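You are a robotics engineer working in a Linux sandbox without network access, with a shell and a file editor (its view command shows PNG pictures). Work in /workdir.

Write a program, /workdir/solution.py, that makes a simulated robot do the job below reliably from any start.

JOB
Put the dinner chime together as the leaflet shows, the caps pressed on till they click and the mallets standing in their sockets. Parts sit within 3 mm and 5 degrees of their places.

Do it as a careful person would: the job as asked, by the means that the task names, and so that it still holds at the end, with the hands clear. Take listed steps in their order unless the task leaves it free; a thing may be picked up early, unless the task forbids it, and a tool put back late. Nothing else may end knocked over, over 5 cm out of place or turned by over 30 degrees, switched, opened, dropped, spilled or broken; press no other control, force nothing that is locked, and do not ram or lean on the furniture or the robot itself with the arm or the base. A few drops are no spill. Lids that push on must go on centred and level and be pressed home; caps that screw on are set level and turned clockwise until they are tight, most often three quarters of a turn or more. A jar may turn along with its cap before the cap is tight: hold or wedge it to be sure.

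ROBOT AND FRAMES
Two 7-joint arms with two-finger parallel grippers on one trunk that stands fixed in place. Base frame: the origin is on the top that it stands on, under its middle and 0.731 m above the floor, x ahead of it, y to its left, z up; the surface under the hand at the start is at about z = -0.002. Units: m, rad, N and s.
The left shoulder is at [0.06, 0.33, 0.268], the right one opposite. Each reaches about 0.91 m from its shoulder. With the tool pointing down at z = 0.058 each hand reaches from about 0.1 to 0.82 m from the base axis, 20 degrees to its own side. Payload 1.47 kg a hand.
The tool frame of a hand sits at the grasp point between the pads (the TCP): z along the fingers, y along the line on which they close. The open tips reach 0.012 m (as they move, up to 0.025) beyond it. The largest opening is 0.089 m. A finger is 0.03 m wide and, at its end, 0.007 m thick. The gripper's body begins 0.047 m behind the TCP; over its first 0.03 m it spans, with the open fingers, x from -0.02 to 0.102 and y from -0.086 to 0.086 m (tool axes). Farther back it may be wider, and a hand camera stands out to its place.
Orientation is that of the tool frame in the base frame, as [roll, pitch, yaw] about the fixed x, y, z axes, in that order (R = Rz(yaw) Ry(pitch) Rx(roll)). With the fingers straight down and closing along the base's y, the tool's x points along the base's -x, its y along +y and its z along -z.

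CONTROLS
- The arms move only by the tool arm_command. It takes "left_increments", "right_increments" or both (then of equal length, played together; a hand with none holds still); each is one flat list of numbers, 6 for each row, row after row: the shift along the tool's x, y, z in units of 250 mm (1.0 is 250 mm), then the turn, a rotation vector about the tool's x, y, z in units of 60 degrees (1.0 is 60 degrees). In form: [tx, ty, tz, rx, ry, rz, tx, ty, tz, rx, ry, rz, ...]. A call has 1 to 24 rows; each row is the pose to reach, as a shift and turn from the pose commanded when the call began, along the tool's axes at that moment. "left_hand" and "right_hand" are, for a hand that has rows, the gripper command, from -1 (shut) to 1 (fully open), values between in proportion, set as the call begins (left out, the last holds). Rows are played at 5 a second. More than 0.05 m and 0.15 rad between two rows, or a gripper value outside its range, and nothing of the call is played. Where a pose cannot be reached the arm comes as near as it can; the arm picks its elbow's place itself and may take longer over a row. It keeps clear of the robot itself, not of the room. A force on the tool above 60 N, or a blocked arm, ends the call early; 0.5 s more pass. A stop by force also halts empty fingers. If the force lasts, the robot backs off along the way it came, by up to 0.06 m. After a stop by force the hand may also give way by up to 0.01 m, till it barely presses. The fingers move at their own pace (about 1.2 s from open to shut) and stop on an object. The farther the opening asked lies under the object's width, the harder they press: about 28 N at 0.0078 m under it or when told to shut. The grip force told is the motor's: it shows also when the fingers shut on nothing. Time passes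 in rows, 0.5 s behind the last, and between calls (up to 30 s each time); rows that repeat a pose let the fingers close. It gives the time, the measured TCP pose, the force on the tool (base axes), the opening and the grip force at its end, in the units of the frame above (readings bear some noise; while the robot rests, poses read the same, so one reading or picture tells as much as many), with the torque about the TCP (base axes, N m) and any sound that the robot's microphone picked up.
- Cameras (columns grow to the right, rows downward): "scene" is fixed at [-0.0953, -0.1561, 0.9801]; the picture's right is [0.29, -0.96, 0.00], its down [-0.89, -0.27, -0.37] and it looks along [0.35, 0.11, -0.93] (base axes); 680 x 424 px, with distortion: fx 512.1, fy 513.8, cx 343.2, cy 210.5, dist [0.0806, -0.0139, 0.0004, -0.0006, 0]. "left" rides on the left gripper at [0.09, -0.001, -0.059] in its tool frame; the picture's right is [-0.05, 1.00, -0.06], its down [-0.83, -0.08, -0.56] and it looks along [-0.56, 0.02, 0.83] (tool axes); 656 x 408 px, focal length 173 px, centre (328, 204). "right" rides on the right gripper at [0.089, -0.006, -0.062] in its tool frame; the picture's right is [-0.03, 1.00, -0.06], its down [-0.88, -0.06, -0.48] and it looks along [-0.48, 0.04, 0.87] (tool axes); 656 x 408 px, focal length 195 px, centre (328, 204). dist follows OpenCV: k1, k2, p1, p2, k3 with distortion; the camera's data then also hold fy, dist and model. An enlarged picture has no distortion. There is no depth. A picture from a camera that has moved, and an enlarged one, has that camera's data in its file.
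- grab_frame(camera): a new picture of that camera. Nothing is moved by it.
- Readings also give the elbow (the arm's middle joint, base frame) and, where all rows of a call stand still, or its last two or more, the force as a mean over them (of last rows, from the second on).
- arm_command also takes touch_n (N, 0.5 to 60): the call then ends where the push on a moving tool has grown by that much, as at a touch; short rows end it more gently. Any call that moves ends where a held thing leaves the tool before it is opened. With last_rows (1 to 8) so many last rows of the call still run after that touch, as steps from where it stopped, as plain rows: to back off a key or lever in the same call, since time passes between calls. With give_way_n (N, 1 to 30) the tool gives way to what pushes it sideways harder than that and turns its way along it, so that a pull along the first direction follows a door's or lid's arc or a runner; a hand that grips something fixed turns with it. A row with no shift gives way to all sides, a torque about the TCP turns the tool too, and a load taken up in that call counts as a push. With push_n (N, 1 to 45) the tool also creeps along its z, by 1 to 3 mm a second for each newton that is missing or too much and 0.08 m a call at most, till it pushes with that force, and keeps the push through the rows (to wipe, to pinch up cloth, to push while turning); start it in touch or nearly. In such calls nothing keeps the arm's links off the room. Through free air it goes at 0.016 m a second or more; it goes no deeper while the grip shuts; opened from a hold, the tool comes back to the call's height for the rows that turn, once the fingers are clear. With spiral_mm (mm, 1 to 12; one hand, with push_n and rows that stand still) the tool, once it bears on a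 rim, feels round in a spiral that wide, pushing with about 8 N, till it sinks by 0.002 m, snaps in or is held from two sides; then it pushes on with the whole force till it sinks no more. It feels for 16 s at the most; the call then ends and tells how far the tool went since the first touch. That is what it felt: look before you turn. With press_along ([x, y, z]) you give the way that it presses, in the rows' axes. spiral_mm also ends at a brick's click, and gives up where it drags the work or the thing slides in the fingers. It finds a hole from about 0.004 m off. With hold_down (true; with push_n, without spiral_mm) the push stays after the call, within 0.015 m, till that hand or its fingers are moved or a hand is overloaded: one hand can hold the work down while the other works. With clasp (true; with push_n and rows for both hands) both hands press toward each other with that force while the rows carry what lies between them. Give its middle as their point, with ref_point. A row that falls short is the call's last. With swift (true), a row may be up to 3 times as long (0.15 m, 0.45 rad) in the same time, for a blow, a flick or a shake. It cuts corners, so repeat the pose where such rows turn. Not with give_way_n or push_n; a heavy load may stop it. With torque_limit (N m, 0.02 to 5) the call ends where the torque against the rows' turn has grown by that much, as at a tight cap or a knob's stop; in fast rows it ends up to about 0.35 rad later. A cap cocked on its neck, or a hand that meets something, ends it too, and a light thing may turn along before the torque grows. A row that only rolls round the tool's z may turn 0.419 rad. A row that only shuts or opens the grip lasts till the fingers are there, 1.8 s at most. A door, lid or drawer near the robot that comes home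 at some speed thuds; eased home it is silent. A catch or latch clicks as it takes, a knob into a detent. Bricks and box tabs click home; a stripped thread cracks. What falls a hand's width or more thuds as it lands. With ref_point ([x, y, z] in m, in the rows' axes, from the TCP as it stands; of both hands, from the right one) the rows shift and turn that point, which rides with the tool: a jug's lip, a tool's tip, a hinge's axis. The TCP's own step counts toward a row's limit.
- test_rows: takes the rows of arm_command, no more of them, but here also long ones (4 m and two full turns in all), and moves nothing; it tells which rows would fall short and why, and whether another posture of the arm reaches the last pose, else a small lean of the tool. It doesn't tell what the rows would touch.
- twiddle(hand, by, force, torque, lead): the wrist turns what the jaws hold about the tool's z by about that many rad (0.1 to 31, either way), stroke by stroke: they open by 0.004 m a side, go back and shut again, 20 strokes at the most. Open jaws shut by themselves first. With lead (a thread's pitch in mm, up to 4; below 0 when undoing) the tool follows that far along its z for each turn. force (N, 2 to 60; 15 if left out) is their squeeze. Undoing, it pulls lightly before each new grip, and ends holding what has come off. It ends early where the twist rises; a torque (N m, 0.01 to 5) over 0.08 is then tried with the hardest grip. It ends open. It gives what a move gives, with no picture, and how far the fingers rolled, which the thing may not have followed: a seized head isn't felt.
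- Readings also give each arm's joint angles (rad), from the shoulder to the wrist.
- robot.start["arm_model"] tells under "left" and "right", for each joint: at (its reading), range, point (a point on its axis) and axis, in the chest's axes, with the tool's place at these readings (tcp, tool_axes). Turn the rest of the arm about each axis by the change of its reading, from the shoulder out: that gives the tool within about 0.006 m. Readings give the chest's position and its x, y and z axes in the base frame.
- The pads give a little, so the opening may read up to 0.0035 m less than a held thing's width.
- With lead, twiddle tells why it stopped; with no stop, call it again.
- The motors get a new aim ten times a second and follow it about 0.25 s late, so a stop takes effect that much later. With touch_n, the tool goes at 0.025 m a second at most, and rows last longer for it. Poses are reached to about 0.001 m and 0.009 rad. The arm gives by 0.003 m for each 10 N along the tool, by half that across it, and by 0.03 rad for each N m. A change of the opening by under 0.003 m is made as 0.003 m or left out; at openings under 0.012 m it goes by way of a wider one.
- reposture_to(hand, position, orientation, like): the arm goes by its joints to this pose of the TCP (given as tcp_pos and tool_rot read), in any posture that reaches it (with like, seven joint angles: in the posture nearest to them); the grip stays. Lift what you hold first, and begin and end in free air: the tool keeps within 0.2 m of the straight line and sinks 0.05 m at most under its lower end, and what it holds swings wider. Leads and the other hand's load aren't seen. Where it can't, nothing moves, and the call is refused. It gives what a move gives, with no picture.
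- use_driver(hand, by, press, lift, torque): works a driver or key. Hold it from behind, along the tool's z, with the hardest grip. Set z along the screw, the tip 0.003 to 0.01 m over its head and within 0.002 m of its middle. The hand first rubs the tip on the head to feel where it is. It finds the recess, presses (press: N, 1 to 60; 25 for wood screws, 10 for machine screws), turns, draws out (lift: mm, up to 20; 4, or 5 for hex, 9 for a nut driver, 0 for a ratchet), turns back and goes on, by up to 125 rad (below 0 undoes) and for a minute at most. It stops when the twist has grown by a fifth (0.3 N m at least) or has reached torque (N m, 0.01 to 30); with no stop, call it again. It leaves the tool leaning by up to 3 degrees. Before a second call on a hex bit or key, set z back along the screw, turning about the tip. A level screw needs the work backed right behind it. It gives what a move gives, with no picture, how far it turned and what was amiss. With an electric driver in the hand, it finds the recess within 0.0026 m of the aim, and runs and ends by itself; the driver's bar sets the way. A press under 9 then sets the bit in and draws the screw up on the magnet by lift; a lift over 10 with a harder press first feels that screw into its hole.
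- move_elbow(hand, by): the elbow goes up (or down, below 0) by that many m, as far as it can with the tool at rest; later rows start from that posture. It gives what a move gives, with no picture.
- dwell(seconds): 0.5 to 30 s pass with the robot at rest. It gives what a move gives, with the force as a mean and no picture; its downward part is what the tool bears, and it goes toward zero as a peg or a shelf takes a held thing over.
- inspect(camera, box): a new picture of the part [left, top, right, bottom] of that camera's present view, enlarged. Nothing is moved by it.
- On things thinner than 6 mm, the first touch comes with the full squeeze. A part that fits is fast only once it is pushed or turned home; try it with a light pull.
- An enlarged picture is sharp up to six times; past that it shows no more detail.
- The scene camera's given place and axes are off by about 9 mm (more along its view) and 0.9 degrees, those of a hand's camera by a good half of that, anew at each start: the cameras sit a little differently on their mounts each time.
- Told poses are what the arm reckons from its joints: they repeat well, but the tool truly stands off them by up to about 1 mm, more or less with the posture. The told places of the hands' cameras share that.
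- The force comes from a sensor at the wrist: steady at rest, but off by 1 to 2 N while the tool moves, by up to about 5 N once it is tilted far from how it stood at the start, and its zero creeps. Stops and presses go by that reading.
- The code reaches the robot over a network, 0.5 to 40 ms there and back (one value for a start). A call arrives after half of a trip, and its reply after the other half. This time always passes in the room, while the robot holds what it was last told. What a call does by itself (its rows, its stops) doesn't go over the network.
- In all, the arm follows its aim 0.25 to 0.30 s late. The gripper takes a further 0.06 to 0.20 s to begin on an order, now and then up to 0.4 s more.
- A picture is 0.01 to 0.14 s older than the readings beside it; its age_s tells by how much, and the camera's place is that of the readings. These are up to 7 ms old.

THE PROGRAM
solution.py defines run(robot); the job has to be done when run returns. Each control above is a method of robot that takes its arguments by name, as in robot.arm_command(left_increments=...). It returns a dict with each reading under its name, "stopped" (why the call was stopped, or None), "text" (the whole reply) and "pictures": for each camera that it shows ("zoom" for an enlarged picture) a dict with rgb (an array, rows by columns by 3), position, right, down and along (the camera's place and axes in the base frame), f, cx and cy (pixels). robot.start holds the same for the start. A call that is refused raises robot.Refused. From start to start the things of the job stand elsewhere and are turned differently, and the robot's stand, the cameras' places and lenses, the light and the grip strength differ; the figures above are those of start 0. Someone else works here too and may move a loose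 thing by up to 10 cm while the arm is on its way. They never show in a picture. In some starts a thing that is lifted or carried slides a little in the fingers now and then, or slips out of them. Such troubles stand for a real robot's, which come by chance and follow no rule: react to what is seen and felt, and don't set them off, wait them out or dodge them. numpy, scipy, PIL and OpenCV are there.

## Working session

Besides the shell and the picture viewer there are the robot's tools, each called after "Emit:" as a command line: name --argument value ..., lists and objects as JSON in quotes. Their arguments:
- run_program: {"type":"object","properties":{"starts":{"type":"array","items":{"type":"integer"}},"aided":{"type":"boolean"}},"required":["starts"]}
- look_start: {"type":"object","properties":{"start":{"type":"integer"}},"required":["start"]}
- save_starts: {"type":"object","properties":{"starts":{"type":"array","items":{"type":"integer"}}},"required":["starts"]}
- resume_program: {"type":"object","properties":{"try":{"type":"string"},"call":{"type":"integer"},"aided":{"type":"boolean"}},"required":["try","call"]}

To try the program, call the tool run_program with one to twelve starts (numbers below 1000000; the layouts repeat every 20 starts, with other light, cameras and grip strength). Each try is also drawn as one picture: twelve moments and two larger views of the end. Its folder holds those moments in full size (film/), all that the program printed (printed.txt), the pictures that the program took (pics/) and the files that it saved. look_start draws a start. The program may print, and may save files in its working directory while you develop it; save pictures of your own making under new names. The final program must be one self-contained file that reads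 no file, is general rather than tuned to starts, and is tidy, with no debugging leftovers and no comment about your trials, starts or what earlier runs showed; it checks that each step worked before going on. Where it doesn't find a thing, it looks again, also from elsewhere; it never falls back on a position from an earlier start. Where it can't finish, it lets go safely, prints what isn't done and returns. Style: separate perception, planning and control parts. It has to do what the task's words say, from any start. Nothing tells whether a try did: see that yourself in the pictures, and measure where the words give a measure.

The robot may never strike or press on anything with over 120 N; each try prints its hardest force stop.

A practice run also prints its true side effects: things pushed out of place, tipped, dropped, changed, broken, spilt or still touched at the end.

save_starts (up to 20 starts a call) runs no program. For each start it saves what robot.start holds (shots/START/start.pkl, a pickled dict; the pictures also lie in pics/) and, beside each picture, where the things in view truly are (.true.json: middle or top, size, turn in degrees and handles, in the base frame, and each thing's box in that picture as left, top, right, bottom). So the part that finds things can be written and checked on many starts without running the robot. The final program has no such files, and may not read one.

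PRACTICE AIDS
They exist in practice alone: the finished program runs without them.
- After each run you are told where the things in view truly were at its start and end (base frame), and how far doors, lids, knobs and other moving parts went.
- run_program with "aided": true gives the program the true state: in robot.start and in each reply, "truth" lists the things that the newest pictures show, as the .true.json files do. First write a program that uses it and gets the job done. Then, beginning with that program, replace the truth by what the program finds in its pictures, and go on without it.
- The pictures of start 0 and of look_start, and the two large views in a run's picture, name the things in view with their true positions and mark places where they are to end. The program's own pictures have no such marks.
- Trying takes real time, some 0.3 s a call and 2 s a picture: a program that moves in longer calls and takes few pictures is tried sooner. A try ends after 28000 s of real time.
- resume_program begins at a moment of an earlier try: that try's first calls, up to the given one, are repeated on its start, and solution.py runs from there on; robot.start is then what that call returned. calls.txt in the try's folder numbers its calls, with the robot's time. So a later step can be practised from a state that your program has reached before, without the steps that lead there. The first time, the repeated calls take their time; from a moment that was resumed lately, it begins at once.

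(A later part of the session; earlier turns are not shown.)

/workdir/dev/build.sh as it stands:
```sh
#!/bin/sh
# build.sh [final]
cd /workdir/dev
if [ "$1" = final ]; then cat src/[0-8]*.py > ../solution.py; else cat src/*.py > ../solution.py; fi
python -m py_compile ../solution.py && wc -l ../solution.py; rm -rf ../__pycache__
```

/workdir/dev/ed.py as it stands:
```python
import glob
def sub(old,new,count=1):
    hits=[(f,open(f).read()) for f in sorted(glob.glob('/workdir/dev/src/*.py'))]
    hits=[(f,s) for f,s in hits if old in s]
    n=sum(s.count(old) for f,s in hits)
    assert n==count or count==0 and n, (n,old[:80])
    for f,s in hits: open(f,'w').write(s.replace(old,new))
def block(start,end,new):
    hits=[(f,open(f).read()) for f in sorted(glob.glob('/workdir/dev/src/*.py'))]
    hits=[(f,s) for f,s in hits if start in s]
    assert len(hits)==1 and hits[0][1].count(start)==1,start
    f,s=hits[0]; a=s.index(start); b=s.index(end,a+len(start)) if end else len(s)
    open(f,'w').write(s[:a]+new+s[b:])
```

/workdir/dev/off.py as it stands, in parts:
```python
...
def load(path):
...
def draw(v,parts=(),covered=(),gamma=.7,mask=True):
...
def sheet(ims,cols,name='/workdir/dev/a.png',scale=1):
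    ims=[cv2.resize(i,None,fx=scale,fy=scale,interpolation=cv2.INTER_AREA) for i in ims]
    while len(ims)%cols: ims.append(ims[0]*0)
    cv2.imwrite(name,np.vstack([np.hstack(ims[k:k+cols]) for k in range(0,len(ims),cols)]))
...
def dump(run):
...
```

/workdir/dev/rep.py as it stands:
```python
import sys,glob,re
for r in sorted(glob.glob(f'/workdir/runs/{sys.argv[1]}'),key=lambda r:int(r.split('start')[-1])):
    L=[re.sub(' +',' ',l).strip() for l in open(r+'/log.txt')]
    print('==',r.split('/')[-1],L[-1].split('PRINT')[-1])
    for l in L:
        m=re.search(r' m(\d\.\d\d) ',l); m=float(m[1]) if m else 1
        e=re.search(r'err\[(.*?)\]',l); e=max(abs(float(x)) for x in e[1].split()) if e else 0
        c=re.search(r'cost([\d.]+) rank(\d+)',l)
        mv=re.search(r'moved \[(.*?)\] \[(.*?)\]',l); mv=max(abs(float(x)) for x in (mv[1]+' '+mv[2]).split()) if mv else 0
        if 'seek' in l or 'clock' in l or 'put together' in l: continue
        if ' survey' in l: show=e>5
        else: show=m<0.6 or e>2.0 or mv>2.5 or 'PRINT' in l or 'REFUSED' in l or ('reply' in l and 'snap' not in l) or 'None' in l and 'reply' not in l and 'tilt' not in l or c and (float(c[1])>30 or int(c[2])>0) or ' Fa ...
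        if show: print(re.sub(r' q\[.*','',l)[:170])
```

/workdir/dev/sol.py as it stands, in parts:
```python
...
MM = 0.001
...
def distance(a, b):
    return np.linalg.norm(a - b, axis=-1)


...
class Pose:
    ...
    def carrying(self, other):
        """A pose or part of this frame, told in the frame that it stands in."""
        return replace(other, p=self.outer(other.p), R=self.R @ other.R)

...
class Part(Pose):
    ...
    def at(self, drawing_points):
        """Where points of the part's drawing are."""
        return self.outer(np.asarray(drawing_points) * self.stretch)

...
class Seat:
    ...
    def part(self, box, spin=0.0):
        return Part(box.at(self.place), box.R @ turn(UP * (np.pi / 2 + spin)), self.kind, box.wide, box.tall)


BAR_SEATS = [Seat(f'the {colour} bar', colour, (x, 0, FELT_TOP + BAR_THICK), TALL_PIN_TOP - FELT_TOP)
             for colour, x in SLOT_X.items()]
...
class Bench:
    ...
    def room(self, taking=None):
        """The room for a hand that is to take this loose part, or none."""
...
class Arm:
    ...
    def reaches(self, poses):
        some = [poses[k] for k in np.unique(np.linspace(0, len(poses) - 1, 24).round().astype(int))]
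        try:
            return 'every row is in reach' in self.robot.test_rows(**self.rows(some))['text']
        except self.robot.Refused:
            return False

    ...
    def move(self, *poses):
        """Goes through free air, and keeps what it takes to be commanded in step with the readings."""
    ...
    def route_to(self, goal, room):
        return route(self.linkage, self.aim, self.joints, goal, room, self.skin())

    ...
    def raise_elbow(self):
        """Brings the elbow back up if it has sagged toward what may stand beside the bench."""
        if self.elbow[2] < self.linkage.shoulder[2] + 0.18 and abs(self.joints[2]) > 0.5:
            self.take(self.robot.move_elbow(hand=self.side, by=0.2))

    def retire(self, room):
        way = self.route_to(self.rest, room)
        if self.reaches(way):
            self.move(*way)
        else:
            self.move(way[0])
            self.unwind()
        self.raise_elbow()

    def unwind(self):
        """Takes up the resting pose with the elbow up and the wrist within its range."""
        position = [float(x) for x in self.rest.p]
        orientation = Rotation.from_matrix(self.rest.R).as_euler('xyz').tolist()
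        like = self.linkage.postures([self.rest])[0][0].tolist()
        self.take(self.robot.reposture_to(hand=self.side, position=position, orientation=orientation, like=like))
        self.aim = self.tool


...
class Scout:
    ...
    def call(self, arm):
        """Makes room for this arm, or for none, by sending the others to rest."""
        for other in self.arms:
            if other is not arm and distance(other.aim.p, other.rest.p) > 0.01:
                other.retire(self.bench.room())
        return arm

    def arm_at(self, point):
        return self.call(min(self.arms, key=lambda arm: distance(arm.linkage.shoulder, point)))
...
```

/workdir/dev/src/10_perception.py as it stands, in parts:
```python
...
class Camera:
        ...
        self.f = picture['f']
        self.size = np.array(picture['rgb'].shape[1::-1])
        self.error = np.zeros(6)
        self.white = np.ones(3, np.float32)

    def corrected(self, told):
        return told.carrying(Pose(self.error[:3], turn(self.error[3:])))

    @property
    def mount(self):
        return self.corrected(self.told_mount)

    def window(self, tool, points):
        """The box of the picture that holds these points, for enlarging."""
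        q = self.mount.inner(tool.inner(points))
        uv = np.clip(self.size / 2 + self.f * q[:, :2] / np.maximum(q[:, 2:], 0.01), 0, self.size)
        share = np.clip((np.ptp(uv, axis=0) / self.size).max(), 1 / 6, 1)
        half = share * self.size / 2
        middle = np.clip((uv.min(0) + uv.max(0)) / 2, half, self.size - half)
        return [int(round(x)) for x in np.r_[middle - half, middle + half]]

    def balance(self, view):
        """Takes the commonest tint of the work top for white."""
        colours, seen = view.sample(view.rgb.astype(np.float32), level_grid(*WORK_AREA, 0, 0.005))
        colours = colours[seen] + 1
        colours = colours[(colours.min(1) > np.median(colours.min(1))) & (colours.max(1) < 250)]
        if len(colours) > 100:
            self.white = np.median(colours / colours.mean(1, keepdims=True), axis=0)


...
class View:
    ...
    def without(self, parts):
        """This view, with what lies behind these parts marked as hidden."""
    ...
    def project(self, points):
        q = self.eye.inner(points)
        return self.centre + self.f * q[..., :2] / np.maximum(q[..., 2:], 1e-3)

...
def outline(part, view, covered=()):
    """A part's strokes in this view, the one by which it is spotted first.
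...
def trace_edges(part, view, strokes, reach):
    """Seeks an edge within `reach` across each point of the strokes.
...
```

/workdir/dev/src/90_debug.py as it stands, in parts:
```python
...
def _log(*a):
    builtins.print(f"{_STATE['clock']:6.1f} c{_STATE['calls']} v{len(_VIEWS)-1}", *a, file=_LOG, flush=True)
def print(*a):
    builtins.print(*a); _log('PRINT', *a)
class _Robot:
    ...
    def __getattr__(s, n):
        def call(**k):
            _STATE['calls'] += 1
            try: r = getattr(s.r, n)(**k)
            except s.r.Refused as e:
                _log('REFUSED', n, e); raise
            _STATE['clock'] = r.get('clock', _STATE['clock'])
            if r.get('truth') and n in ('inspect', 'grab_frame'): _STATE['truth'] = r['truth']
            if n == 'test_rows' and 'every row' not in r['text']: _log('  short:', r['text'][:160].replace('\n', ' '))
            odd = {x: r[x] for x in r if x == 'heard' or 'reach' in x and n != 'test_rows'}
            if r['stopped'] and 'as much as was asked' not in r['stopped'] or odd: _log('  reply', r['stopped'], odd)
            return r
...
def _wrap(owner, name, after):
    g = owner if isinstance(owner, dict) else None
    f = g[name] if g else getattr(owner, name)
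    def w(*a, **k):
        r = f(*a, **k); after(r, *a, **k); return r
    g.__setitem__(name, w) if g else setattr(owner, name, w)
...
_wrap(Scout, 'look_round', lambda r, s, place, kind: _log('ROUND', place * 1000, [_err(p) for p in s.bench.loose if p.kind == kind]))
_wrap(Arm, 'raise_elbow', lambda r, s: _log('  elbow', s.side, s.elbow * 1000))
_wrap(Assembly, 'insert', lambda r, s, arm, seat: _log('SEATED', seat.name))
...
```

```bash
cd /workdir/dev && cat > e23.py <<'EOF'
from ed import *
block('''    def retire(self, room):''','''    def unwind(self''','''    @property
    def twisted(self):
        """Whether the upper arm has wound itself up toward the end of its range."""
        return abs(self.joints[2]) > 2

    def retire(self, room):
        way = self.route_to(self.rest, room)
        in_reach = self.reaches(way)
        self.move(*way[:None if in_reach else 1])
        if self.twisted or not in_reach:
            self.unwind()
        self.raise_elbow()

''')
sub('''        """Makes room for this arm, or for none, by sending the others to rest."""
''','''        """Gets this arm, or none, ready for work, and sends the others to rest."""
''')
sub('''                other.retire(self.bench.room())
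''','''                other.retire(self.bench.room())
        if arm and arm.twisted and not arm.load:
            arm.retire(self.bench.room())
''')
sub("odd = {x: r[x] for x in r if x == 'heard' or 'reach' in x and n != 'test_rows'}","odd = {x: r[x] for x in r if x == 'heard' or 'reach' in x and n not in ('test_rows', 'move_elbow')}")
sub("_wrap(Arm, 'raise_elbow', lambda r, s: _log('  elbow', s.side, s.elbow * 1000))","_wrap(Arm, 'unwind', lambda r, s: _STATE['calls'] > 5 and _log('UNWOUND', s.side))")
EOF
python e23.py; ./build.sh; sed -i "s/or 'PRINT' in l or/or 'PRINT' in l or 'NUDGED' in l or 'HANDED' in l or 'UNWOUND' in l or 'SET DOWN' in l or/" rep.py
```

```text
2040 ../solution.py
```

Emit:
run_program --starts '[1,6,8]' --aided true

```text
start 1: the program ran to its end; ended at 1099 s after 877 calls; force stops 1, the hardest at 65 N; side effects: none; picture: runs/018_start1/film.png
truly, at the start (base frame, m): chime box middle [0.205, 0.084, 0.034], turned 169.0 degrees; red spot tone bar middle [0.314, 0.462, 0.017], turned -108.0 degrees; yellow spot tone bar middle [0.291, 0.349, 0.017], turned -93.0 degrees; green spot tone bar middle [0.314, 0.403, 0.017], turned -101.0 degrees; blue spot tone bar middle [0.306, 0.28, 0.017], turned -114.0 degrees; chime mallet middle [0.354, -0.239, 0.018], turned -91.0 degrees; chime mallet middle [0.354, -0.295, 0.018], turned -91.0 degrees; bar cap middle [0.181, -0.245, 0.006], turned 48.0 degrees; bar cap middle [0.205, -0.094, 0.006], turned -77.0 degrees; bar cap middle [0.278, -0.109, 0.006], turned 74.0 degrees; bar cap middle [0.415, -0.198, 0.012], turned 97.0 degrees; mallet tray middle [0.361, -0.239, 0.009], turned -91.0 degrees; leaflet middle [0.601, 0.069, 0.136], turned -91.0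 degrees; bar tray middle [0.319, 0.38, 0.005], turned -99.0 degrees; yellow t-shirt middle [0.468, -0.486, 0.036], its own corners (two of the hem, then the upper outer ends) [[0.467, -0.401, 0.004], [0.473, -0.478, 0.004], [0.362, -0.533, 0.003], [0.553, -0.431, 0.003]], the middle of its top edge [0.44, -0.574, 0.008], 21% lying open; clothes basket middle [0.459, -0.482, 0.04], turned 178.0 degrees
truly, at the end (base frame, m): chime box middle [0.205, 0.084, 0.034], turned 169.0 degrees; red spot tone bar middle [0.294, 0.066, 0.053], turned 169.0 degrees; yellow spot tone bar middle [0.243, 0.077, 0.053], turned 169.0 degrees; green spot tone bar middle [0.191, 0.087, 0.053], turned 169.0 degrees; blue spot tone bar middle [0.138, 0.097, 0.053], turned 169.0 degrees; chime mallet middle [0.354, -0.239, 0.018], turned -91.0 degrees; chime mallet middle [0.354, -0.295, 0.018], turned -91.0 degrees; bar cap middle [0.181, -0.245, 0.006], turned 48.0 degrees; bar cap middle [0.203, -0.094, 0.006], turned -76.0 degrees; bar cap middle [0.278, -0.109, 0.006], turned 74.0 degrees; bar cap middle [0.415, -0.198, 0.012], turned 97.0 degrees; bar tray middle [0.32, 0.378, 0.005], turned -99.0 degrees; yellow t-shirt middle [0.468, -0.486, 0.036], its own corners (two of the hem, then the upper outer ends) [[0.467, -0.401, 0.004], [0.473, -0.478, 0.004], [0.362, -0.533, 0.003], [0.553, -0.431, 0.003]], the middle of its top edge [0.44, -0.574, 0.008], 21% lying open; clothes basket middle [0.459, -0.482, 0.04], turned 178.0 degrees; mallet tray middle [0.361, -0.239, 0.009], turned -91.0 degrees
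While fitting the cap of the red bar: it does not line up with its seat.
While fitting the cap of the red bar: it does not line up with its seat.
While fitting the cap of the red bar: it does not line up with its seat.
While fitting the cap of the red bar: it does not line up with its seat.
While fitting the cap of the red bar: it does not line up with its seat.
While fitting the cap of the red bar: it does not line up with its seat.
While fitting the cap of the red bar: it does not line up with its seat.
While fitting the cap of the red bar: it does not line up with its seat.
Stopping: fitting the cap of the red bar has failed 8 times.
Not done: the cap of the red bar is not in its place; the cap of the yellow bar is not in its place; the cap of the green bar is not in its place; the cap of the blue bar is not in its place; the first mallet is not in its place; the second mallet is not in its place.
clock 1099 calls 877 views 292 cpu 52

start 6: the program ran to its end; ended at 1305 s after 927 calls; force stops 0; side effects: none; picture: runs/018_start6/film.png
truly, at the start (base frame, m): chime box middle [0.274, -0.091, 0.029], turned -95.0 degrees; red spot tone bar middle [0.304, 0.176, 0.01], turned 78.0 degrees; yellow spot tone bar middle [0.317, 0.282, 0.01], turned 80.0 degrees; green spot tone bar middle [0.315, 0.227, 0.01], turned 78.0 degrees; blue spot tone bar middle [0.291, 0.109, 0.01], turned 67.0 degrees; chime mallet middle [0.244, -0.393, 0.011], turned -94.0 degrees; chime mallet middle [0.24, -0.448, 0.011], turned -94.0 degrees; bar cap middle [0.171, -0.329, 0.006], turned -27.0 degrees; bar cap middle [0.216, -0.327, 0.006], turned -79.0 degrees; bar cap middle [0.264, -0.268, 0.0], turned 144.0 degrees; bar cap middle [0.347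, -0.352, 0.006], turned -47.0 degrees; leaflet middle [0.541, -0.16, 0.126], turned -93.0 degrees; yellow t-shirt middle [0.381, -0.645, 0.03], its own corners (two of the hem, then the upper outer ends) [[0.382, -0.562, -0.003], [0.385, -0.639, -0.003], [0.273, -0.69, -0.003], [0.466, -0.594, -0.003]], the middle of its top edge [0.351, -0.732, 0.001], 20% lying open; clothes basket middle [0.371, -0.642, 0.034], turned 176.0 degrees; mallet tray middle [0.251, -0.394, 0.002], turned -94.0 degrees; bar tray middle [0.309, 0.202, -0.001], turned -102.0 degrees
truly, at the end (base frame, m): chime box middle [0.275, -0.091, 0.029], turned -95.0 degrees; red spot tone bar middle [0.284, -0.001, 0.049], turned 85.0 degrees; yellow spot tone bar middle [0.278, -0.053, 0.049], turned 85.0 degrees; green spot tone bar middle [0.274, -0.105, 0.049], turned 85.0 degrees; blue spot tone bar middle [0.269, -0.157, 0.049], turned 84.0 degrees; chime mallet middle [0.327, -0.198, 0.093], turned -21.0 degrees; chime mallet middle [0.247, -0.189, 0.093], turned 168.0 degrees; bar cap middle [0.315, -0.108, 0.064], turned -53.0 degrees; bar cap middle [0.306, -0.16, 0.064], turned -89.0 degrees; bar cap middle [0.335, -0.006, 0.064], turned -153.0 degrees; bar cap middle [0.324, -0.057, 0.064], turned -12.0 degrees; mallet tray middle [0.25, -0.393, 0.002], turned -94.0 degrees; bar tray middle [0.309, 0.202, -0.001], turned -102.0 degrees; yellow t-shirt middle [0.381, -0.645, 0.03], its own corners (two of the hem, then the upper outer ends) [[0.382, -0.562, -0.003], [0.385, -0.639, -0.003], [0.273, -0.69, -0.003], [0.466, -0.594, -0.003]], the middle of its top edge [0.351, -0.732, 0.001], 20% lying open; clothes basket middle [0.371, -0.642, 0.034], turned 176.0 degrees; leaflet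 middle [0.541, -0.16, 0.126], turned -93.0 degrees
While fitting the red bar: it has slipped out of the fingers.
While fitting the red bar: it has slipped out of the fingers.
While pressing the cap of the red bar: the box is no longer where it was seen.
While fitting the first mallet: it does not line up with its seat.
While fitting the first mallet: the right arm did not get to its pose.
While fitting the first mallet: the fingers did not get round it.
While fitting the first mallet: the fingers did not get round it.
While fitting the first mallet: the fingers did not get round it.
While fitting the first mallet: the fingers did not get round it.
The chime is put together.
clock 1304 calls 927 views 276 cpu 77

start 8: the program ran to its end; ended at 392 s after 291 calls; force stops 0; side effects: none; picture: runs/018_start8/film.png
truly, at the start (base frame, m): chime box middle [0.265, -0.021, 0.033], turned -5.0 degrees; red spot tone bar middle [0.29, 0.336, 0.016], turned -90.0 degrees; yellow spot tone bar middle [0.295, 0.176, 0.016], turned -92.0 degrees; green spot tone bar middle [0.297, 0.226, 0.016], turned 88.0 degrees; blue spot tone bar middle [0.284, 0.279, 0.016], turned 83.0 degrees; chime mallet middle [0.357, -0.282, 0.019], turned 5.0 degrees; chime mallet middle [0.409, -0.278, 0.019], turned 5.0 degrees; bar cap middle [0.323, -0.188, 0.013], turned -174.0 degrees; bar cap middle [0.355, -0.181, 0.013], turned -22.0 degrees; bar cap middle [0.332, -0.343, 0.013], turned -119.0 degrees; bar cap middle [0.299, -0.228, 0.013], turned 77.0 degrees; leaflet middle [0.561, 0.02, 0.13], turned -85.0 degrees; mallet tray middle [0.357, -0.276, 0.01], turned 5.0 degrees; bar tray middle [0.297, 0.251, 0.006], turned -92.0 degrees
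truly, at the end (base frame, m): chime box middle [0.265, -0.021, 0.033], turned -5.0 degrees; red spot tone bar middle [0.18, -0.013, 0.051], turned 175.0 degrees; yellow spot tone bar middle [0.229, -0.017, 0.051], turned -5.0 degrees; green spot tone bar middle [0.278, -0.021, 0.051], turned 175.0 degrees; blue spot tone bar middle [0.327, -0.026, 0.051], turned -5.0 degrees; chime mallet middle [0.357, -0.282, 0.019], turned 5.0 degrees; chime mallet middle [0.409, -0.278, 0.019], turned 5.0 degrees; bar cap middle [0.323, -0.188, 0.013], turned -174.0 degrees; bar cap middle [0.355, -0.181, 0.013], turned -22.0 degrees; bar cap middle [0.332, -0.343, 0.013], turned -119.0 degrees; bar cap middle [0.185, 0.036, 0.065], turned 41.0 degrees; mallet tray middle [0.357, -0.276, 0.01], turned 5.0 degrees; bar tray middle [0.297, 0.251, 0.006], turned -92.0 degrees; yellow t-shirt middle [0.515, -0.492, 0.033], its own corners (two of the hem, then the upper outer ends) [[0.502, -0.419, 0.005], [0.517, -0.485, 0.005], [0.428, -0.548, 0.005], [0.581, -0.433, 0.005]], the middle of its top edge [0.502, -0.573, 0.008], 21% lying open; clothes basket middle [0.506, -0.49, 0.039], turned -174.0 degrees
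While pressing the cap of the red bar: the box is no longer where it was seen.
While pressing the cap of the red bar: the box is no longer where it was seen.
While pressing the cap of the red bar: the box is no longer where it was seen.
Stopping: pressing the cap of the red bar has failed 3 times.
Not done: the cap of the yellow bar is not in its place; the cap of the green bar is not in its place; the cap of the blue bar is not in its place; the first mallet is not in its place; the second mallet is not in its place; the cap of the red bar has not clicked.
clock 392 calls 291 views 92 cpu 25
```

```bash
cd /workdir/dev && python rep.py '018*' | grep -v "survey.*cap" | cut -c1-170
```

```text
== 018_start1  clock 1099 calls 877 views 292 cpu 52
90.7 c67 v20 UNWOUND right
243.6 c170 v50 track True box m0.83 at[202.9 84.6 43.2] err[-2.1 0.6 -0.7] tilt0.0/0 dyaw0.4
292.5 c205 v59 track True box m0.96 at[202.9 84.4 43.2] err[-2.1 0.4 -0.7] tilt0.0/0 dyaw0.3
328.9 c229 v65 track False box m0.96 at[202.9 84.4 43.2] err[-2.1 0.4 -0.7] tilt0.0/0 dyaw0.3
341.3 c241 v70 track False box m1.00 at[203.8 84.6 43.2] err[-1.2 0.6 -0.7] tilt0.0/0 dyaw0.3
353.6 c253 v75 track False box m1.00 at[203.9 84.5 43.2] err[-1.1 0.5 -0.7] tilt0.0/0 dyaw0.3
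365.8 c265 v80 track False box m1.00 at[203.9 84.4 43.2] err[-1.1 0.4 -0.7] tilt0.0/0 dyaw0.3
378.3 c277 v85 track False box m0.99 at[203.8 84.6 43.2] err[-1.2 0.6 -0.7] tilt0.0/0 dyaw0.3
390.7 c287 v88 PRINT While fitting the cap of the red bar: it does not line up with its seat.
401.7 c293 v88 SET DOWN
427.3 c312 v94 track False box m1.00 at[203.7 84.6 43.2] err[-1.3 0.6 -0.7] tilt0.0/0 dyaw0.3
439.9 c324 v99 track False box m1.00 at[203.8 84.4 43.2] err[-1.2 0.4 -0.7] tilt0.0/0 dyaw0.3
452.3 c336 v104 track False box m1.00 at[203.8 84.6 43.2] err[-1.2 0.6 -0.7] tilt0.0/0 dyaw0.3
464.5 c348 v109 track False box m1.00 at[203.7 84.4 43.2] err[-1.3 0.4 -0.7] tilt0.0/0 dyaw0.3
476.8 c360 v114 track False box m1.00 at[203.8 84.3 43.2] err[-1.2 0.3 -0.7] tilt0.0/0 dyaw0.3
489.1 c370 v117 PRINT While fitting the cap of the red bar: it does not line up with its seat.
500.3 c376 v117 SET DOWN
525.9 c395 v123 track False box m1.00 at[203.8 84.6 43.2] err[-1.2 0.6 -0.7] tilt0.0/0 dyaw0.3
538.4 c407 v128 track False box m1.00 at[203.8 84.5 43.2] err[-1.2 0.5 -0.7] tilt0.0/0 dyaw0.3
550.9 c419 v133 track False box m1.00 at[203.8 84.6 43.2] err[-1.2 0.6 -0.7] tilt0.0/0 dyaw0.3
563.6 c431 v138 track False box m1.00 at[203.8 84.3 43.2] err[-1.2 0.3 -0.7] tilt0.0/0 dyaw0.3
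575.9 c443 v143 track False box m1.00 at[203.8 84.4 43.2] err[-1.2 0.4 -0.7] tilt0.0/0 dyaw0.3
588.3 c453 v146 PRINT While fitting the cap of the red bar: it does not line up with its seat.
599.6 c459 v146 SET DOWN
625.4 c478 v152 track False box m1.00 at[203.8 84.6 43.2] err[-1.2 0.6 -0.7] tilt0.0/0 dyaw0.3
637.8 c490 v157 track False box m1.00 at[203.8 84.6 43.2] err[-1.2 0.6 -0.7] tilt0.0/0 dyaw0.3
650.1 c502 v162 track False box m1.00 at[203.7 84.5 43.2] err[-1.3 0.5 -0.7] tilt0.0/0 dyaw0.2
662.3 c514 v167 track False box m1.00 at[203.9 84.6 43.2] err[-1.1 0.6 -0.7] tilt0.0/0 dyaw0.3
674.9 c526 v172 track False box m1.00 at[203.9 84.5 43.2] err[-1.1 0.5 -0.7] tilt0.0/0 dyaw0.3
687.1 c536 v175 PRINT While fitting the cap of the red bar: it does not line up with its seat.
698.2 c542 v175 SET DOWN
723.8 c561 v181 track False box m1.00 at[203.7 84.5 43.2] err[-1.3 0.5 -0.7] tilt0.0/0 dyaw0.3
736.2 c573 v186 track False box m1.00 at[203.7 84.5 43.2] err[-1.3 0.5 -0.7] tilt0.0/0 dyaw0.3
748.5 c585 v191 track False box m1.00 at[203.9 84.5 43.2] err[-1.1 0.5 -0.7] tilt0.0/0 dyaw0.3
760.7 c597 v196 track False box m1.00 at[203.7 84.5 43.2] err[-1.3 0.5 -0.7] tilt0.0/0 dyaw0.3
772.9 c609 v201 track False box m1.00 at[203.7 84.5 43.2] err[-1.3 0.5 -0.7] tilt0.0/0 dyaw0.3
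785.1 c619 v204 PRINT While fitting the cap of the red bar: it does not line up with its seat.
796.4 c625 v204 SET DOWN
822.0 c644 v210 track False box m1.00 at[203.8 84.6 43.2] err[-1.2 0.6 -0.7] tilt0.0/0 dyaw0.3
834.4 c656 v215 track False box m1.00 at[203.8 84.5 43.2] err[-1.2 0.5 -0.7] tilt0.0/0 dyaw0.3
846.7 c668 v220 track False box m1.00 at[203.6 84.5 43.2] err[-1.4 0.5 -0.7] tilt0.0/0 dyaw0.3
859.0 c680 v225 track False box m1.00 at[203.9 84.6 43.2] err[-1.1 0.6 -0.7] tilt0.0/0 dyaw0.3
871.3 c692 v230 track False box m1.00 at[203.6 84.5 43.2] err[-1.4 0.5 -0.7] tilt0.0/0 dyaw0.3
883.6 c702 v233 PRINT While fitting the cap of the red bar: it does not line up with its seat.
894.9 c708 v233 SET DOWN
920.6 c727 v239 track False box m1.00 at[203.7 84.6 43.2] err[-1.3 0.6 -0.7] tilt0.0/0 dyaw0.3
933.2 c739 v244 track False box m1.00 at[203.8 84.6 43.2] err[-1.2 0.6 -0.7] tilt0.0/0 dyaw0.3
945.4 c751 v249 track False box m1.00 at[203.8 84.5 43.2] err[-1.2 0.5 -0.7] tilt0.0/0 dyaw0.3
957.6 c763 v254 track False box m1.00 at[203.8 84.5 43.2] err[-1.2 0.5 -0.7] tilt0.0/0 dyaw0.3
970.0 c775 v259 track False box m1.00 at[203.7 84.5 43.2] err[-1.3 0.5 -0.7] tilt0.0/0 dyaw0.3
982.4 c785 v262 PRINT While fitting the cap of the red bar: it does not line up with its seat.
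990.7 c789 v262 reply stopped in row 2 (right hand): the force on the tool passed its limit at 65 N (the readings are from after the stop); the commanded pose is now the 
993.4 c791 v262 SET DOWN
1019.0 c810 v268 track False box m1.00 at[203.7 84.5 43.2] err[-1.3 0.5 -0.7] tilt0.0/0 dyaw0.3
1031.3 c822 v273 track False box m1.00 at[203.7 84.7 43.2] err[-1.3 0.7 -0.7] tilt0.0/0 dyaw0.3
1043.5 c834 v278 track False box m1.00 at[203.7 84.5 43.2] err[-1.3 0.5 -0.7] tilt0.0/0 dyaw0.3
1055.8 c846 v283 track False box m1.00 at[203.7 84.4 43.2] err[-1.3 0.4 -0.7] tilt0.0/0 dyaw0.3
1067.9 c858 v288 track False box m1.00 at[203.7 84.5 43.2] err[-1.3 0.5 -0.7] tilt0.0/0 dyaw0.3
1080.2 c868 v291 PRINT While fitting the cap of the red bar: it does not line up with its seat.
1091.9 c874 v291 SET DOWN
1091.9 c874 v291 PRINT Stopping: fitting the cap of the red bar has failed 8 times.
1098.7 c877 v291 PRINT Not done: the cap of the red bar is not in its place; the cap of the yellow bar is not in its place; the cap of the green bar is not in its place; 
== 018_start6  clock 1304 calls 927 views 276 cpu 77
166.0 c113 v38 reply stopped in row 13 (left hand): the held thing left the tool; the commanded pose is now the measured one {}
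166.0 c113 v38 PRINT While fitting the red bar: it has slipped out of the fingers.
207.7 c141 v45 reply stopped in row 5 (right hand): the held thing left the tool; the commanded pose is now the measured one {}
207.7 c141 v45 PRINT While fitting the red bar: it has slipped out of the fingers.
403.4 c278 v81 track False box m0.98 at[274.2 -90.5 38.5] err[-0.8 0.5 -0.7] tilt0.0/0 dyaw-0.1
416.0 c290 v86 track False box m0.99 at[274.2 -90.3 38.5] err[-0.8 0.7 -0.7] tilt0.0/0 dyaw-0.1
428.9 c302 v91 track False box m0.99 at[274. -90.2 38.5] err[-1. 0.8 -0.7] tilt0.0/0 dyaw-0.1
441.8 c314 v96 track False box m0.99 at[274. -90.3 38.5] err[-1. 0.7 -0.7] tilt0.0/0 dyaw-0.1
465.0 c334 v102 track False box m0.61 at[274.3 -90.5 38.5] err[-0.7 0.5 -0.7] tilt0.0/0 dyaw-0.1
471.9 c341 v105 PRINT While pressing the cap of the red bar: the box is no longer where it was seen.
476.0 c344 v106 track True box m0.56 at[274.7 -90.3 38.5] err[-0.3 0.7 -0.7] tilt0.0/0 dyaw-0.2
602.5 c435 v123 choose right cost7.7 rank1 [ 216.5 -326.8 28.8] h-60 tilt15 roll0 top137
676.1 c480 v134 held mallet m0.83 at[ 324.3 -190.2 58.3] err[-0.3 3.6 2.6] tilt0.3/0 tall1.079/1.075 moved [-4.9 0.2 0.8] [-0.1 -0. 0.2] w8.0/8.0
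676.1 c481 v135 track False box m0.97 at[274.6 -90. 38.5] err[-0.4 1. -0.7] tilt0.0/0 dyaw0.0
700.2 c495 v139 held mallet m0.76 at[ 326.4 -193. 55.3] err[-1. 4.6 3.6] tilt0.3/0 tall1.079/1.075 moved [-1.2 -0. 1. ] [ 0. -0.3 -0. ] w8.0/8.0
700.2 c496 v140 track True box m0.58 at[277.3 -91. 38.5] err[ 2.3 0. -0.7] tilt0.0/0 dyaw-1.2
701.5 c498 v141 held mallet m0.74 at[ 326.8 -195.6 55.8] err[-0.5 5.2 4.1] tilt0.2/0 tall1.079/1.075 moved [-0.3 0. -0.6] [-0. 0.1 0.1] w8.0/8.0
701.5 c499 v142 track True box m0.61 at[278.5 -91.4 38.5] err[ 3.5 -0.4 -0.7] tilt0.0/0 dyaw-1.8
705.9 c504 v143 held mallet m0.84 at[ 324.2 -193.9 61. ] err[-1.1 9.8 9.3] tilt1.9/1 tall1.079/1.075 moved [-5.4 1.3 -1.8] [-0.5 1.7 0.6] w8.0/8.0
705.9 c505 v144 track True box m0.60 at[278.6 -91.1 38.5] err[ 3.6 -0.1 -0.7] tilt0.0/0 dyaw-1.7
707.2 c507 v145 held mallet m0.77 at[ 326.5 -200.2 55.7] err[-2. 8.3 11. ] tilt1.7/1 tall1.079/1.075 moved [ 0.7 0. -3.3] [ 0. 1.6 -0.1] w8.0/8.0
707.2 c508 v146 track True box m0.61 at[278.4 -91.2 38.5] err[ 3.4 -0.2 -0.7] tilt0.0/0 dyaw-1.7
708.6 c510 v147 held mallet m0.74 at[ 327.8 -203.7 55.5] err[-1.4 5.5 11.7] tilt3.0/3 tall1.079/1.075 moved [ 2.7 -0.1 -5.5] [ 0.1 2.7 -0.1] w8.0/8.0
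708.6 c511 v148 track True box m0.69 at[277.9 -91.6 38.5] err[ 2.9 -0.6 -0.7] tilt0.0/0 dyaw-1.4
709.9 c513 v149 held mallet m0.79 at[ 328.1 -200.5 54. ] err[-0.7 3.5 11.3] tilt0.8/6 tall1.079/1.075 moved [ 2.4 -0.3 -2.2] [ 0.1 0.8 -0.2] w8.0/8.0
709.9 c514 v150 track True box m0.61 at[278.4 -91.2 38.5] err[ 3.4 -0.2 -0.7] tilt0.0/0 dyaw-1.7
711.2 c516 v151 held mallet m0.81 at[ 326.7 -195.6 57.2] err[-1. 5.2 14.5] tilt0.7/7 tall1.079/1.075 moved [-2.9 -0.2 -1.1] [ 0.1 0.7 -0.1] w8.0/8.0
711.2 c517 v152 track True box m0.62 at[278.9 -91.7 38.5] err[ 3.9 -0.7 -0.7] tilt0.0/0 dyaw-2.0
712.6 c518 v152 PRINT While fitting the first mallet: it does not line up with its seat.
728.2 c525 v152 SET DOWN
774.4 c548 v157 held mallet m0.78 at[ 325.7 -192.6 58.5] err[-0.6 5.4 5.7] tilt0.7/0 tall1.078/1.075 moved [-5.7 0.1 1.4] [-0. 0.8 0.1] w7.5/8.0
774.4 c549 v158 track True box m0.64 at[278.1 -91.5 38.5] err[ 3.1 -0.5 -0.7] tilt0.0/0 dyaw-1.8
775.8 c551 v159 held mallet m0.77 at[ 325.8 -196.5 55.6] err[-1.1 5.7 5.9] tilt0.1/1 tall1.078/1.075 moved [-0.5 0.3 0.1] [-0.1 0.1 0.1] w7.5/8.0
775.8 c552 v160 track True box m0.63 at[278.1 -91.4 38.5] err[ 3.1 -0.4 -0.7] tilt0.0/0 dyaw-1.7
779.5 c555 v160 PRINT While fitting the first mallet: the right arm did not get to its pose.
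795.9 c563 v160 SET DOWN
842.4 c586 v165 held mallet m0.81 at[ 325.8 -192.2 57.9] err[-0.2 4.9 2.4] tilt0.6/0 tall1.081/1.075 moved [-5.5 0. 1.9] [-0. -0.5 0. ] w8.0/8.0
842.4 c587 v166 track True box m0.59 at[277.7 -91.1 38.5] err[ 2.7 -0.1 -0.7] tilt0.0/0 dyaw-1.4
843.8 c589 v167 held mallet m0.78 at[ 325.6 -194.6 54.6] err[-0.9 5.3 3.1] tilt0.8/0 tall1.081/1.075 moved [-1.1 -0.2 1.1] [ 0. -0.6 0. ] w8.0/8.0
843.8 c590 v168 track True box m0.59 at[278.4 -91.4 38.5] err[ 3.4 -0.4 -0.7] tilt0.0/0 dyaw-1.7
848.2 c595 v169 held mallet m0.76 at[ 325. -195. 55.] err[-0.7 5.2 3.5] tilt0.9/1 tall1.081/1.075 moved [-0.5 1. -0.2] [-0.4 0.1 0.4] w8.0/8.0
848.2 c596 v170 track True box m0.63 at[278.4 -91.4 38.5] err[ 3.4 -0.4 -0.7] tilt0.0/0 dyaw-1.8
852.7 c601 v171 held mallet m0.70 at[ 324.8 -195. 55.8] err[-1.1 6.6 3.3] tilt0.8/1 tall1.081/1.075 moved [-0.6 0.3 0.2] [-0.1 0.1 0.2] w8.0/8.0
852.7 c602 v172 track True box m0.57 at[278.2 -91.2 38.5] err[ 3.2 -0.2 -0.7] tilt0.0/0 dyaw-1.6
857.1 c607 v173 held mallet m0.73 at[ 323.9 -194. 55.4] err[-0.8 6.6 3.9] tilt1.3/1 tall1.081/1.075 moved [-0.5 0.1 0.5] [ 0. -0.5 -0. ] w8.0/8.0
857.1 c608 v174 track True box m0.60 at[278.3 -91.4 38.5] err[ 3.3 -0.4 -0.7] tilt0.0/0 dyaw-1.7
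858.5 c610 v175 held mallet m0.79 at[ 325.6 -193.2 58.6] err[-1.9 9.8 7.1] tilt0.4/1 tall1.081/1.075 moved [-4.6 -0.3 0.2] [ 0.2 0.5 -0.2] w8.0/8.0
858.5 c611 v176 track True box m0.56 at[278.1 -91.3 38.5] err[ 3.1 -0.3 -0.7] tilt0.0/0 dyaw-1.6
859.8 c613 v177 held mallet m0.82 at[ 327.4 -202.5 43.7] err[-0.4 5.7 -3.8] tilt0.9/1 tall1.081/1.075 moved [11.9 -0.1 2.8] [ 0. 0.8 -0. ] w8.0/8.0
859.8 c614 v178 track True box m0.72 at[277.9 -91.4 38.5] err[ 2.9 -0.4 -0.7] tilt0.0/0 dyaw-1.5
861.1 c616 v179 held mallet m0.71 at[ 325.7 -190.7 57.9] err[-1.7 11.3 -0.6] tilt0.3/0 tall1.081/1.075 moved [-6.4 -0.2 2.4] [ 0.1 0. -0.1] w8.0/8.0
861.1 c617 v180 track True box m0.60 at[278.3 -91.3 38.5] err[ 3.3 -0.3 -0.7] tilt0.0/0 dyaw-1.7
862.4 c619 v181 held mallet m0.68 at[ 325.4 -198.9 55.2] err[-2.2 11. -0.3] tilt0.6/0 tall1.081/1.075 moved [ 0.4 0.3 -1.5] [-0.1 0.3 0.1] w8.0/8.0
862.4 c620 v182 track True box m0.60 at[278. -91.3 38.5] err[ 3. -0.3 -0.7] tilt0.0/0 dyaw-1.7
867.0 c625 v183 held mallet m0.74 at[ 325.8 -200.4 43.7] err[ -1.6 8.3 -10.8] tilt0.6/0 tall1.081/1.075 moved [9.8 0.2 5.8] [-0. 0. 0.] w8.0/8.0
867.0 c626 v184 track True box m0.64 at[278. -91.4 38.5] err[ 3. -0.4 -0.7] tilt0.0/0 dyaw-1.8
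868.4 c628 v185 held mallet m0.73 at[ 325.7 -196.9 53.5] err[ -1.6 10.3 -13.1] tilt0.8/0 tall1.081/1.075 moved [ 1.1 -0. 0.9] [ 0. 1. -0.] w8.0/8.0
868.4 c629 v186 track True box m0.65 at[278.1 -91.5 38.5] err[ 3.1 -0.5 -0.7] tilt0.0/0 dyaw-1.7
869.7 c631 v187 held mallet m0.69 at[ 327.2 -198.2 54.8] err[ -1.3 9.6 -12.7] tilt0.6/1 tall1.081/1.075 moved [ 1.1 -0.4 -1.2] [ 0.1 0.7 -0.2] w8.0/8.0
869.7 c632 v188 track True box m0.56 at[278. -91.2 38.5] err[ 3. -0.2 -0.7] tilt0.0/0 dyaw-1.6
874.8 c637 v189 held mallet m0.72 at[ 326.9 -198.7 54.6] err[ -1.4 9.2 -12.9] tilt0.7/1 tall1.081/1.075 moved [ 0. 0.3 -0.1] [-0.1 0.1 0.2] w8.0/8.0
874.8 c638 v190 track True box m0.59 at[278.4 -91.5 38.5] err[ 3.4 -0.5 -0.7] tilt0.0/0 dyaw-1.7
880.0 c643 v191 held mallet m0.79 at[ 326.1 -197.8 41.3] err[ -2.2 10.8 -25.2] tilt1.0/1 tall1.081/1.075 moved [9. 0.1 8.8] [-0. 0.3 0. ] w8.0/8.0
880.0 c644 v192 track True box m0.62 at[277.8 -91.2 38.5] err[ 2.8 -0.2 -0.7] tilt0.0/0 dyaw-1.5
881.3 c646 v193 held mallet m0.72 at[ 326.5 -199.1 42.7] err[ -1.7 10.1 -36.9] tilt0.2/2 tall1.081/1.075 moved [10.1 -0.2 6. ] [ 0.1 0. -0.1] w8.0/8.0
881.3 c647 v194 track True box m0.69 at[277.8 -91.2 38.5] err[ 2.8 -0.2 -0.7] tilt0.0/0 dyaw-1.5
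882.7 c649 v195 held mallet m0.63 at[ 326.2 -196.2 55. ] err[ -1.2 10.3 -35.5] tilt0.4/2 tall1.081/1.075 moved [-0.9 -0.5 0.7] [ 0.1 -0.4 -0.1] w8.0/8.0
882.7 c650 v196 track True box m0.60 at[277.8 -91.2 38.5] err[ 2.8 -0.2 -0.7] tilt0.0/0 dyaw-1.6
951.0 c690 v205 sits False mallet m0.20 at[ 325.6 -194.4 3.2] err[ 7.2 -45. 30.4] tilt1.8/87 tall1.079/1.075 off [-0. -0. -3.]
990.0 c722 v217 choose right cost123.7 rank0 [ 301.5 -114.7 82.2] h113 tilt37 roll-0 top196
1006.8 c729 v218 PRINT While fitting the first mallet: the fingers did not get round it.
1030.8 c744 v221 NUDGED
1038.9 c751 v224 examine None
1054.4 c766 v230 choose right cost122.5 rank0 [ 298.9 -113.8 82.2] h114 tilt37 roll-0 top196
1070.1 c773 v231 PRINT While fitting the first mallet: the fingers did not get round it.
1081.3 c782 v234 choose right cost36.0 rank0 [ 330.9 -186.2 81.8] h-156 tilt0 roll0 top196
1093.6 c787 v234 NUDGED
1100.6 c794 v237 examine None
1118.0 c810 v243 choose right cost122.5 rank0 [ 300.9 -114.7 82.1] h112 tilt37 roll0 top196
1134.1 c817 v244 PRINT While fitting the first mallet: the fingers did not get round it.
1157.4 c831 v247 NUDGED
1167.6 c839 v250 examine None
1185.8 c855 v256 choose right cost119.9 rank0 [ 293.5 -107. 80.4] h116 tilt37 roll0 top216
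1200.6 c861 v257 PRINT While fitting the first mallet: the fingers did not get round it.
1211.6 c870 v260 choose right cost44.1 rank0 [ 331.6 -184. 81.6] h-154 tilt0 roll0 top196
1223.7 c875 v260 NUDGED
1231.7 c882 v263 examine None
== 018_start8  clock 392 calls 291 views 92 cpu 25
315.9 c224 v67 track False box m0.97 at[265.7 -20.3 41.5] err[ 0.7 0.7 -0.6] tilt0.0/0 dyaw-0.0
329.1 c236 v72 track False box m0.92 at[265.2 -19.8 41.5] err[ 0.2 1.2 -0.6] tilt0.0/0 dyaw-0.0
342.3 c248 v77 track True box m0.58 at[265.7 -20.4 41.5] err[ 0.7 0.6 -0.6] tilt0.0/0 dyaw-0.2
346.7 c254 v79 track True box m0.57 at[265.8 -20.1 41.5] err[ 0.8 0.9 -0.6] tilt0.0/0 dyaw-0.2
356.6 c262 v80 track False box m0.57 at[265.8 -20.1 41.5] err[ 0.8 0.9 -0.6] tilt0.0/0 dyaw-0.2
364.0 c269 v83 PRINT While pressing the cap of the red bar: the box is no longer where it was seen.
368.1 c272 v84 track False box m0.94 at[265.1 -19.8 41.5] err[ 0.1 1.2 -0.6] tilt0.0/0 dyaw-0.1
375.4 c279 v87 PRINT While pressing the cap of the red bar: the box is no longer where it was seen.
379.5 c282 v88 track False box m1.00 at[265.6 -19.7 41.5] err[ 0.6 1.3 -0.6] tilt0.0/0 dyaw-0.0
387.1 c289 v91 PRINT While pressing the cap of the red bar: the box is no longer where it was seen.
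387.1 c289 v91 PRINT Stopping: pressing the cap of the red bar has failed 3 times.
391.6 c291 v91 PRINT Not done: the cap of the yellow bar is not in its place; the cap of the green bar is not in its place; the cap of the blue bar is not in its place; t
```

```bash
cd /workdir/dev && python - <<'EOF'
import json,glob
for s in (1,6,8):
    T=json.load(open(glob.glob(f'/workdir/shots/{s}/pics/*scene.true.json')[0]))
    T=T if isinstance(T,list) else T.get('things',T)
    print(s,[(t['name'],t['centre']) for t in T if t['name'] in('chime box','mallet tray')])
EOF
cat > t25.py <<'EOF'
from off import *
ims=[]
for run,ks in (('018_start1',(64,65)),('018_start6',(139,140)),('018_start8',(67,80))):
    d,cams,V=dump(run)
    for k in ks:
        v=V[k]; held=[v.tool.carrying(v.load)] if v.load else []
        w=v.without(held+[s.part(v.box) for s in v.filled if s not in BAR_SEATS])
        im=draw(w,held)
        pts,edge,n,found=trace_edges(v.box,w,outline(v.box,w,v.covered),1.5*MM)
        for q,e,f in zip(w.project(v.box.at(pts)),edge,found):
            cv2.circle(im,tuple(q.round().astype(int)),2,(0,255,0) if f and distance(q,e)<2.5 else (0,0,255),-1)
        ims.append(im); print(run,k,len(pts),found.sum())
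sheet(ims,2,scale=.9)
EOF
python t25.py; grep -n "65 N" -B4 -A3 ../runs/018_start1/log.txt | sed 's/  */ /g' | cut -c1-170
```

```text
1 [('chime box', [0.258, 0.034, 0.036]), ('mallet tray', [0.396, -0.277, 0.008])]
6 [('chime box', [0.274, -0.091, 0.029]), ('mallet tray', [0.251, -0.394, 0.002])]
8 [('chime box', [0.265, -0.021, 0.033]), ('mallet tray', [0.357, -0.276, 0.01])]
018_start1 64 0 0
018_start1 65 3 3
018_start6 139 70 39
018_start6 140 70 31
018_start8 67 43 26
018_start8 80 41 23
378- 982.4 c785 v262 feel False of-19.5 z108.7 w14.5 F[0.6 0. 0. ]
379- 982.4 c785 v262 PRINT While fitting the cap of the red bar: it does not line up with its seat.
380- 982.4 c786 v262 choose right cost23.3 rank0 [203.5 -92.8 22.8] h30 tilt2 roll-0 top108 q[ 0.1 0. 0.9 2.4 0. 0.8 -2.3]
381- 988.8 c788 v262 feel False of-60.2 z48.0 w14.5 F[ 0.5 -0.1 -0.2]
382: 990.7 c789 v262 reply stopped in row 2 (right hand): the force on the tool passed its limit at 65 N (the readings are from after the stop); the commanded pose is now
383- 990.7 c789 v262 feel True of-40.0 z24.1 w14.5 F[ 0.3 -0.3 -0.3]
384- 993.4 c791 v262 SET DOWN
385- 993.4 c792 v262 choose right cost1.9 rank0 [ 285.6 -155.2 129.3] h0 tilt14 roll0 top129 q[ 0.4 -0.3 0.7 2.9 0.4 0.6 -2.9]
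```

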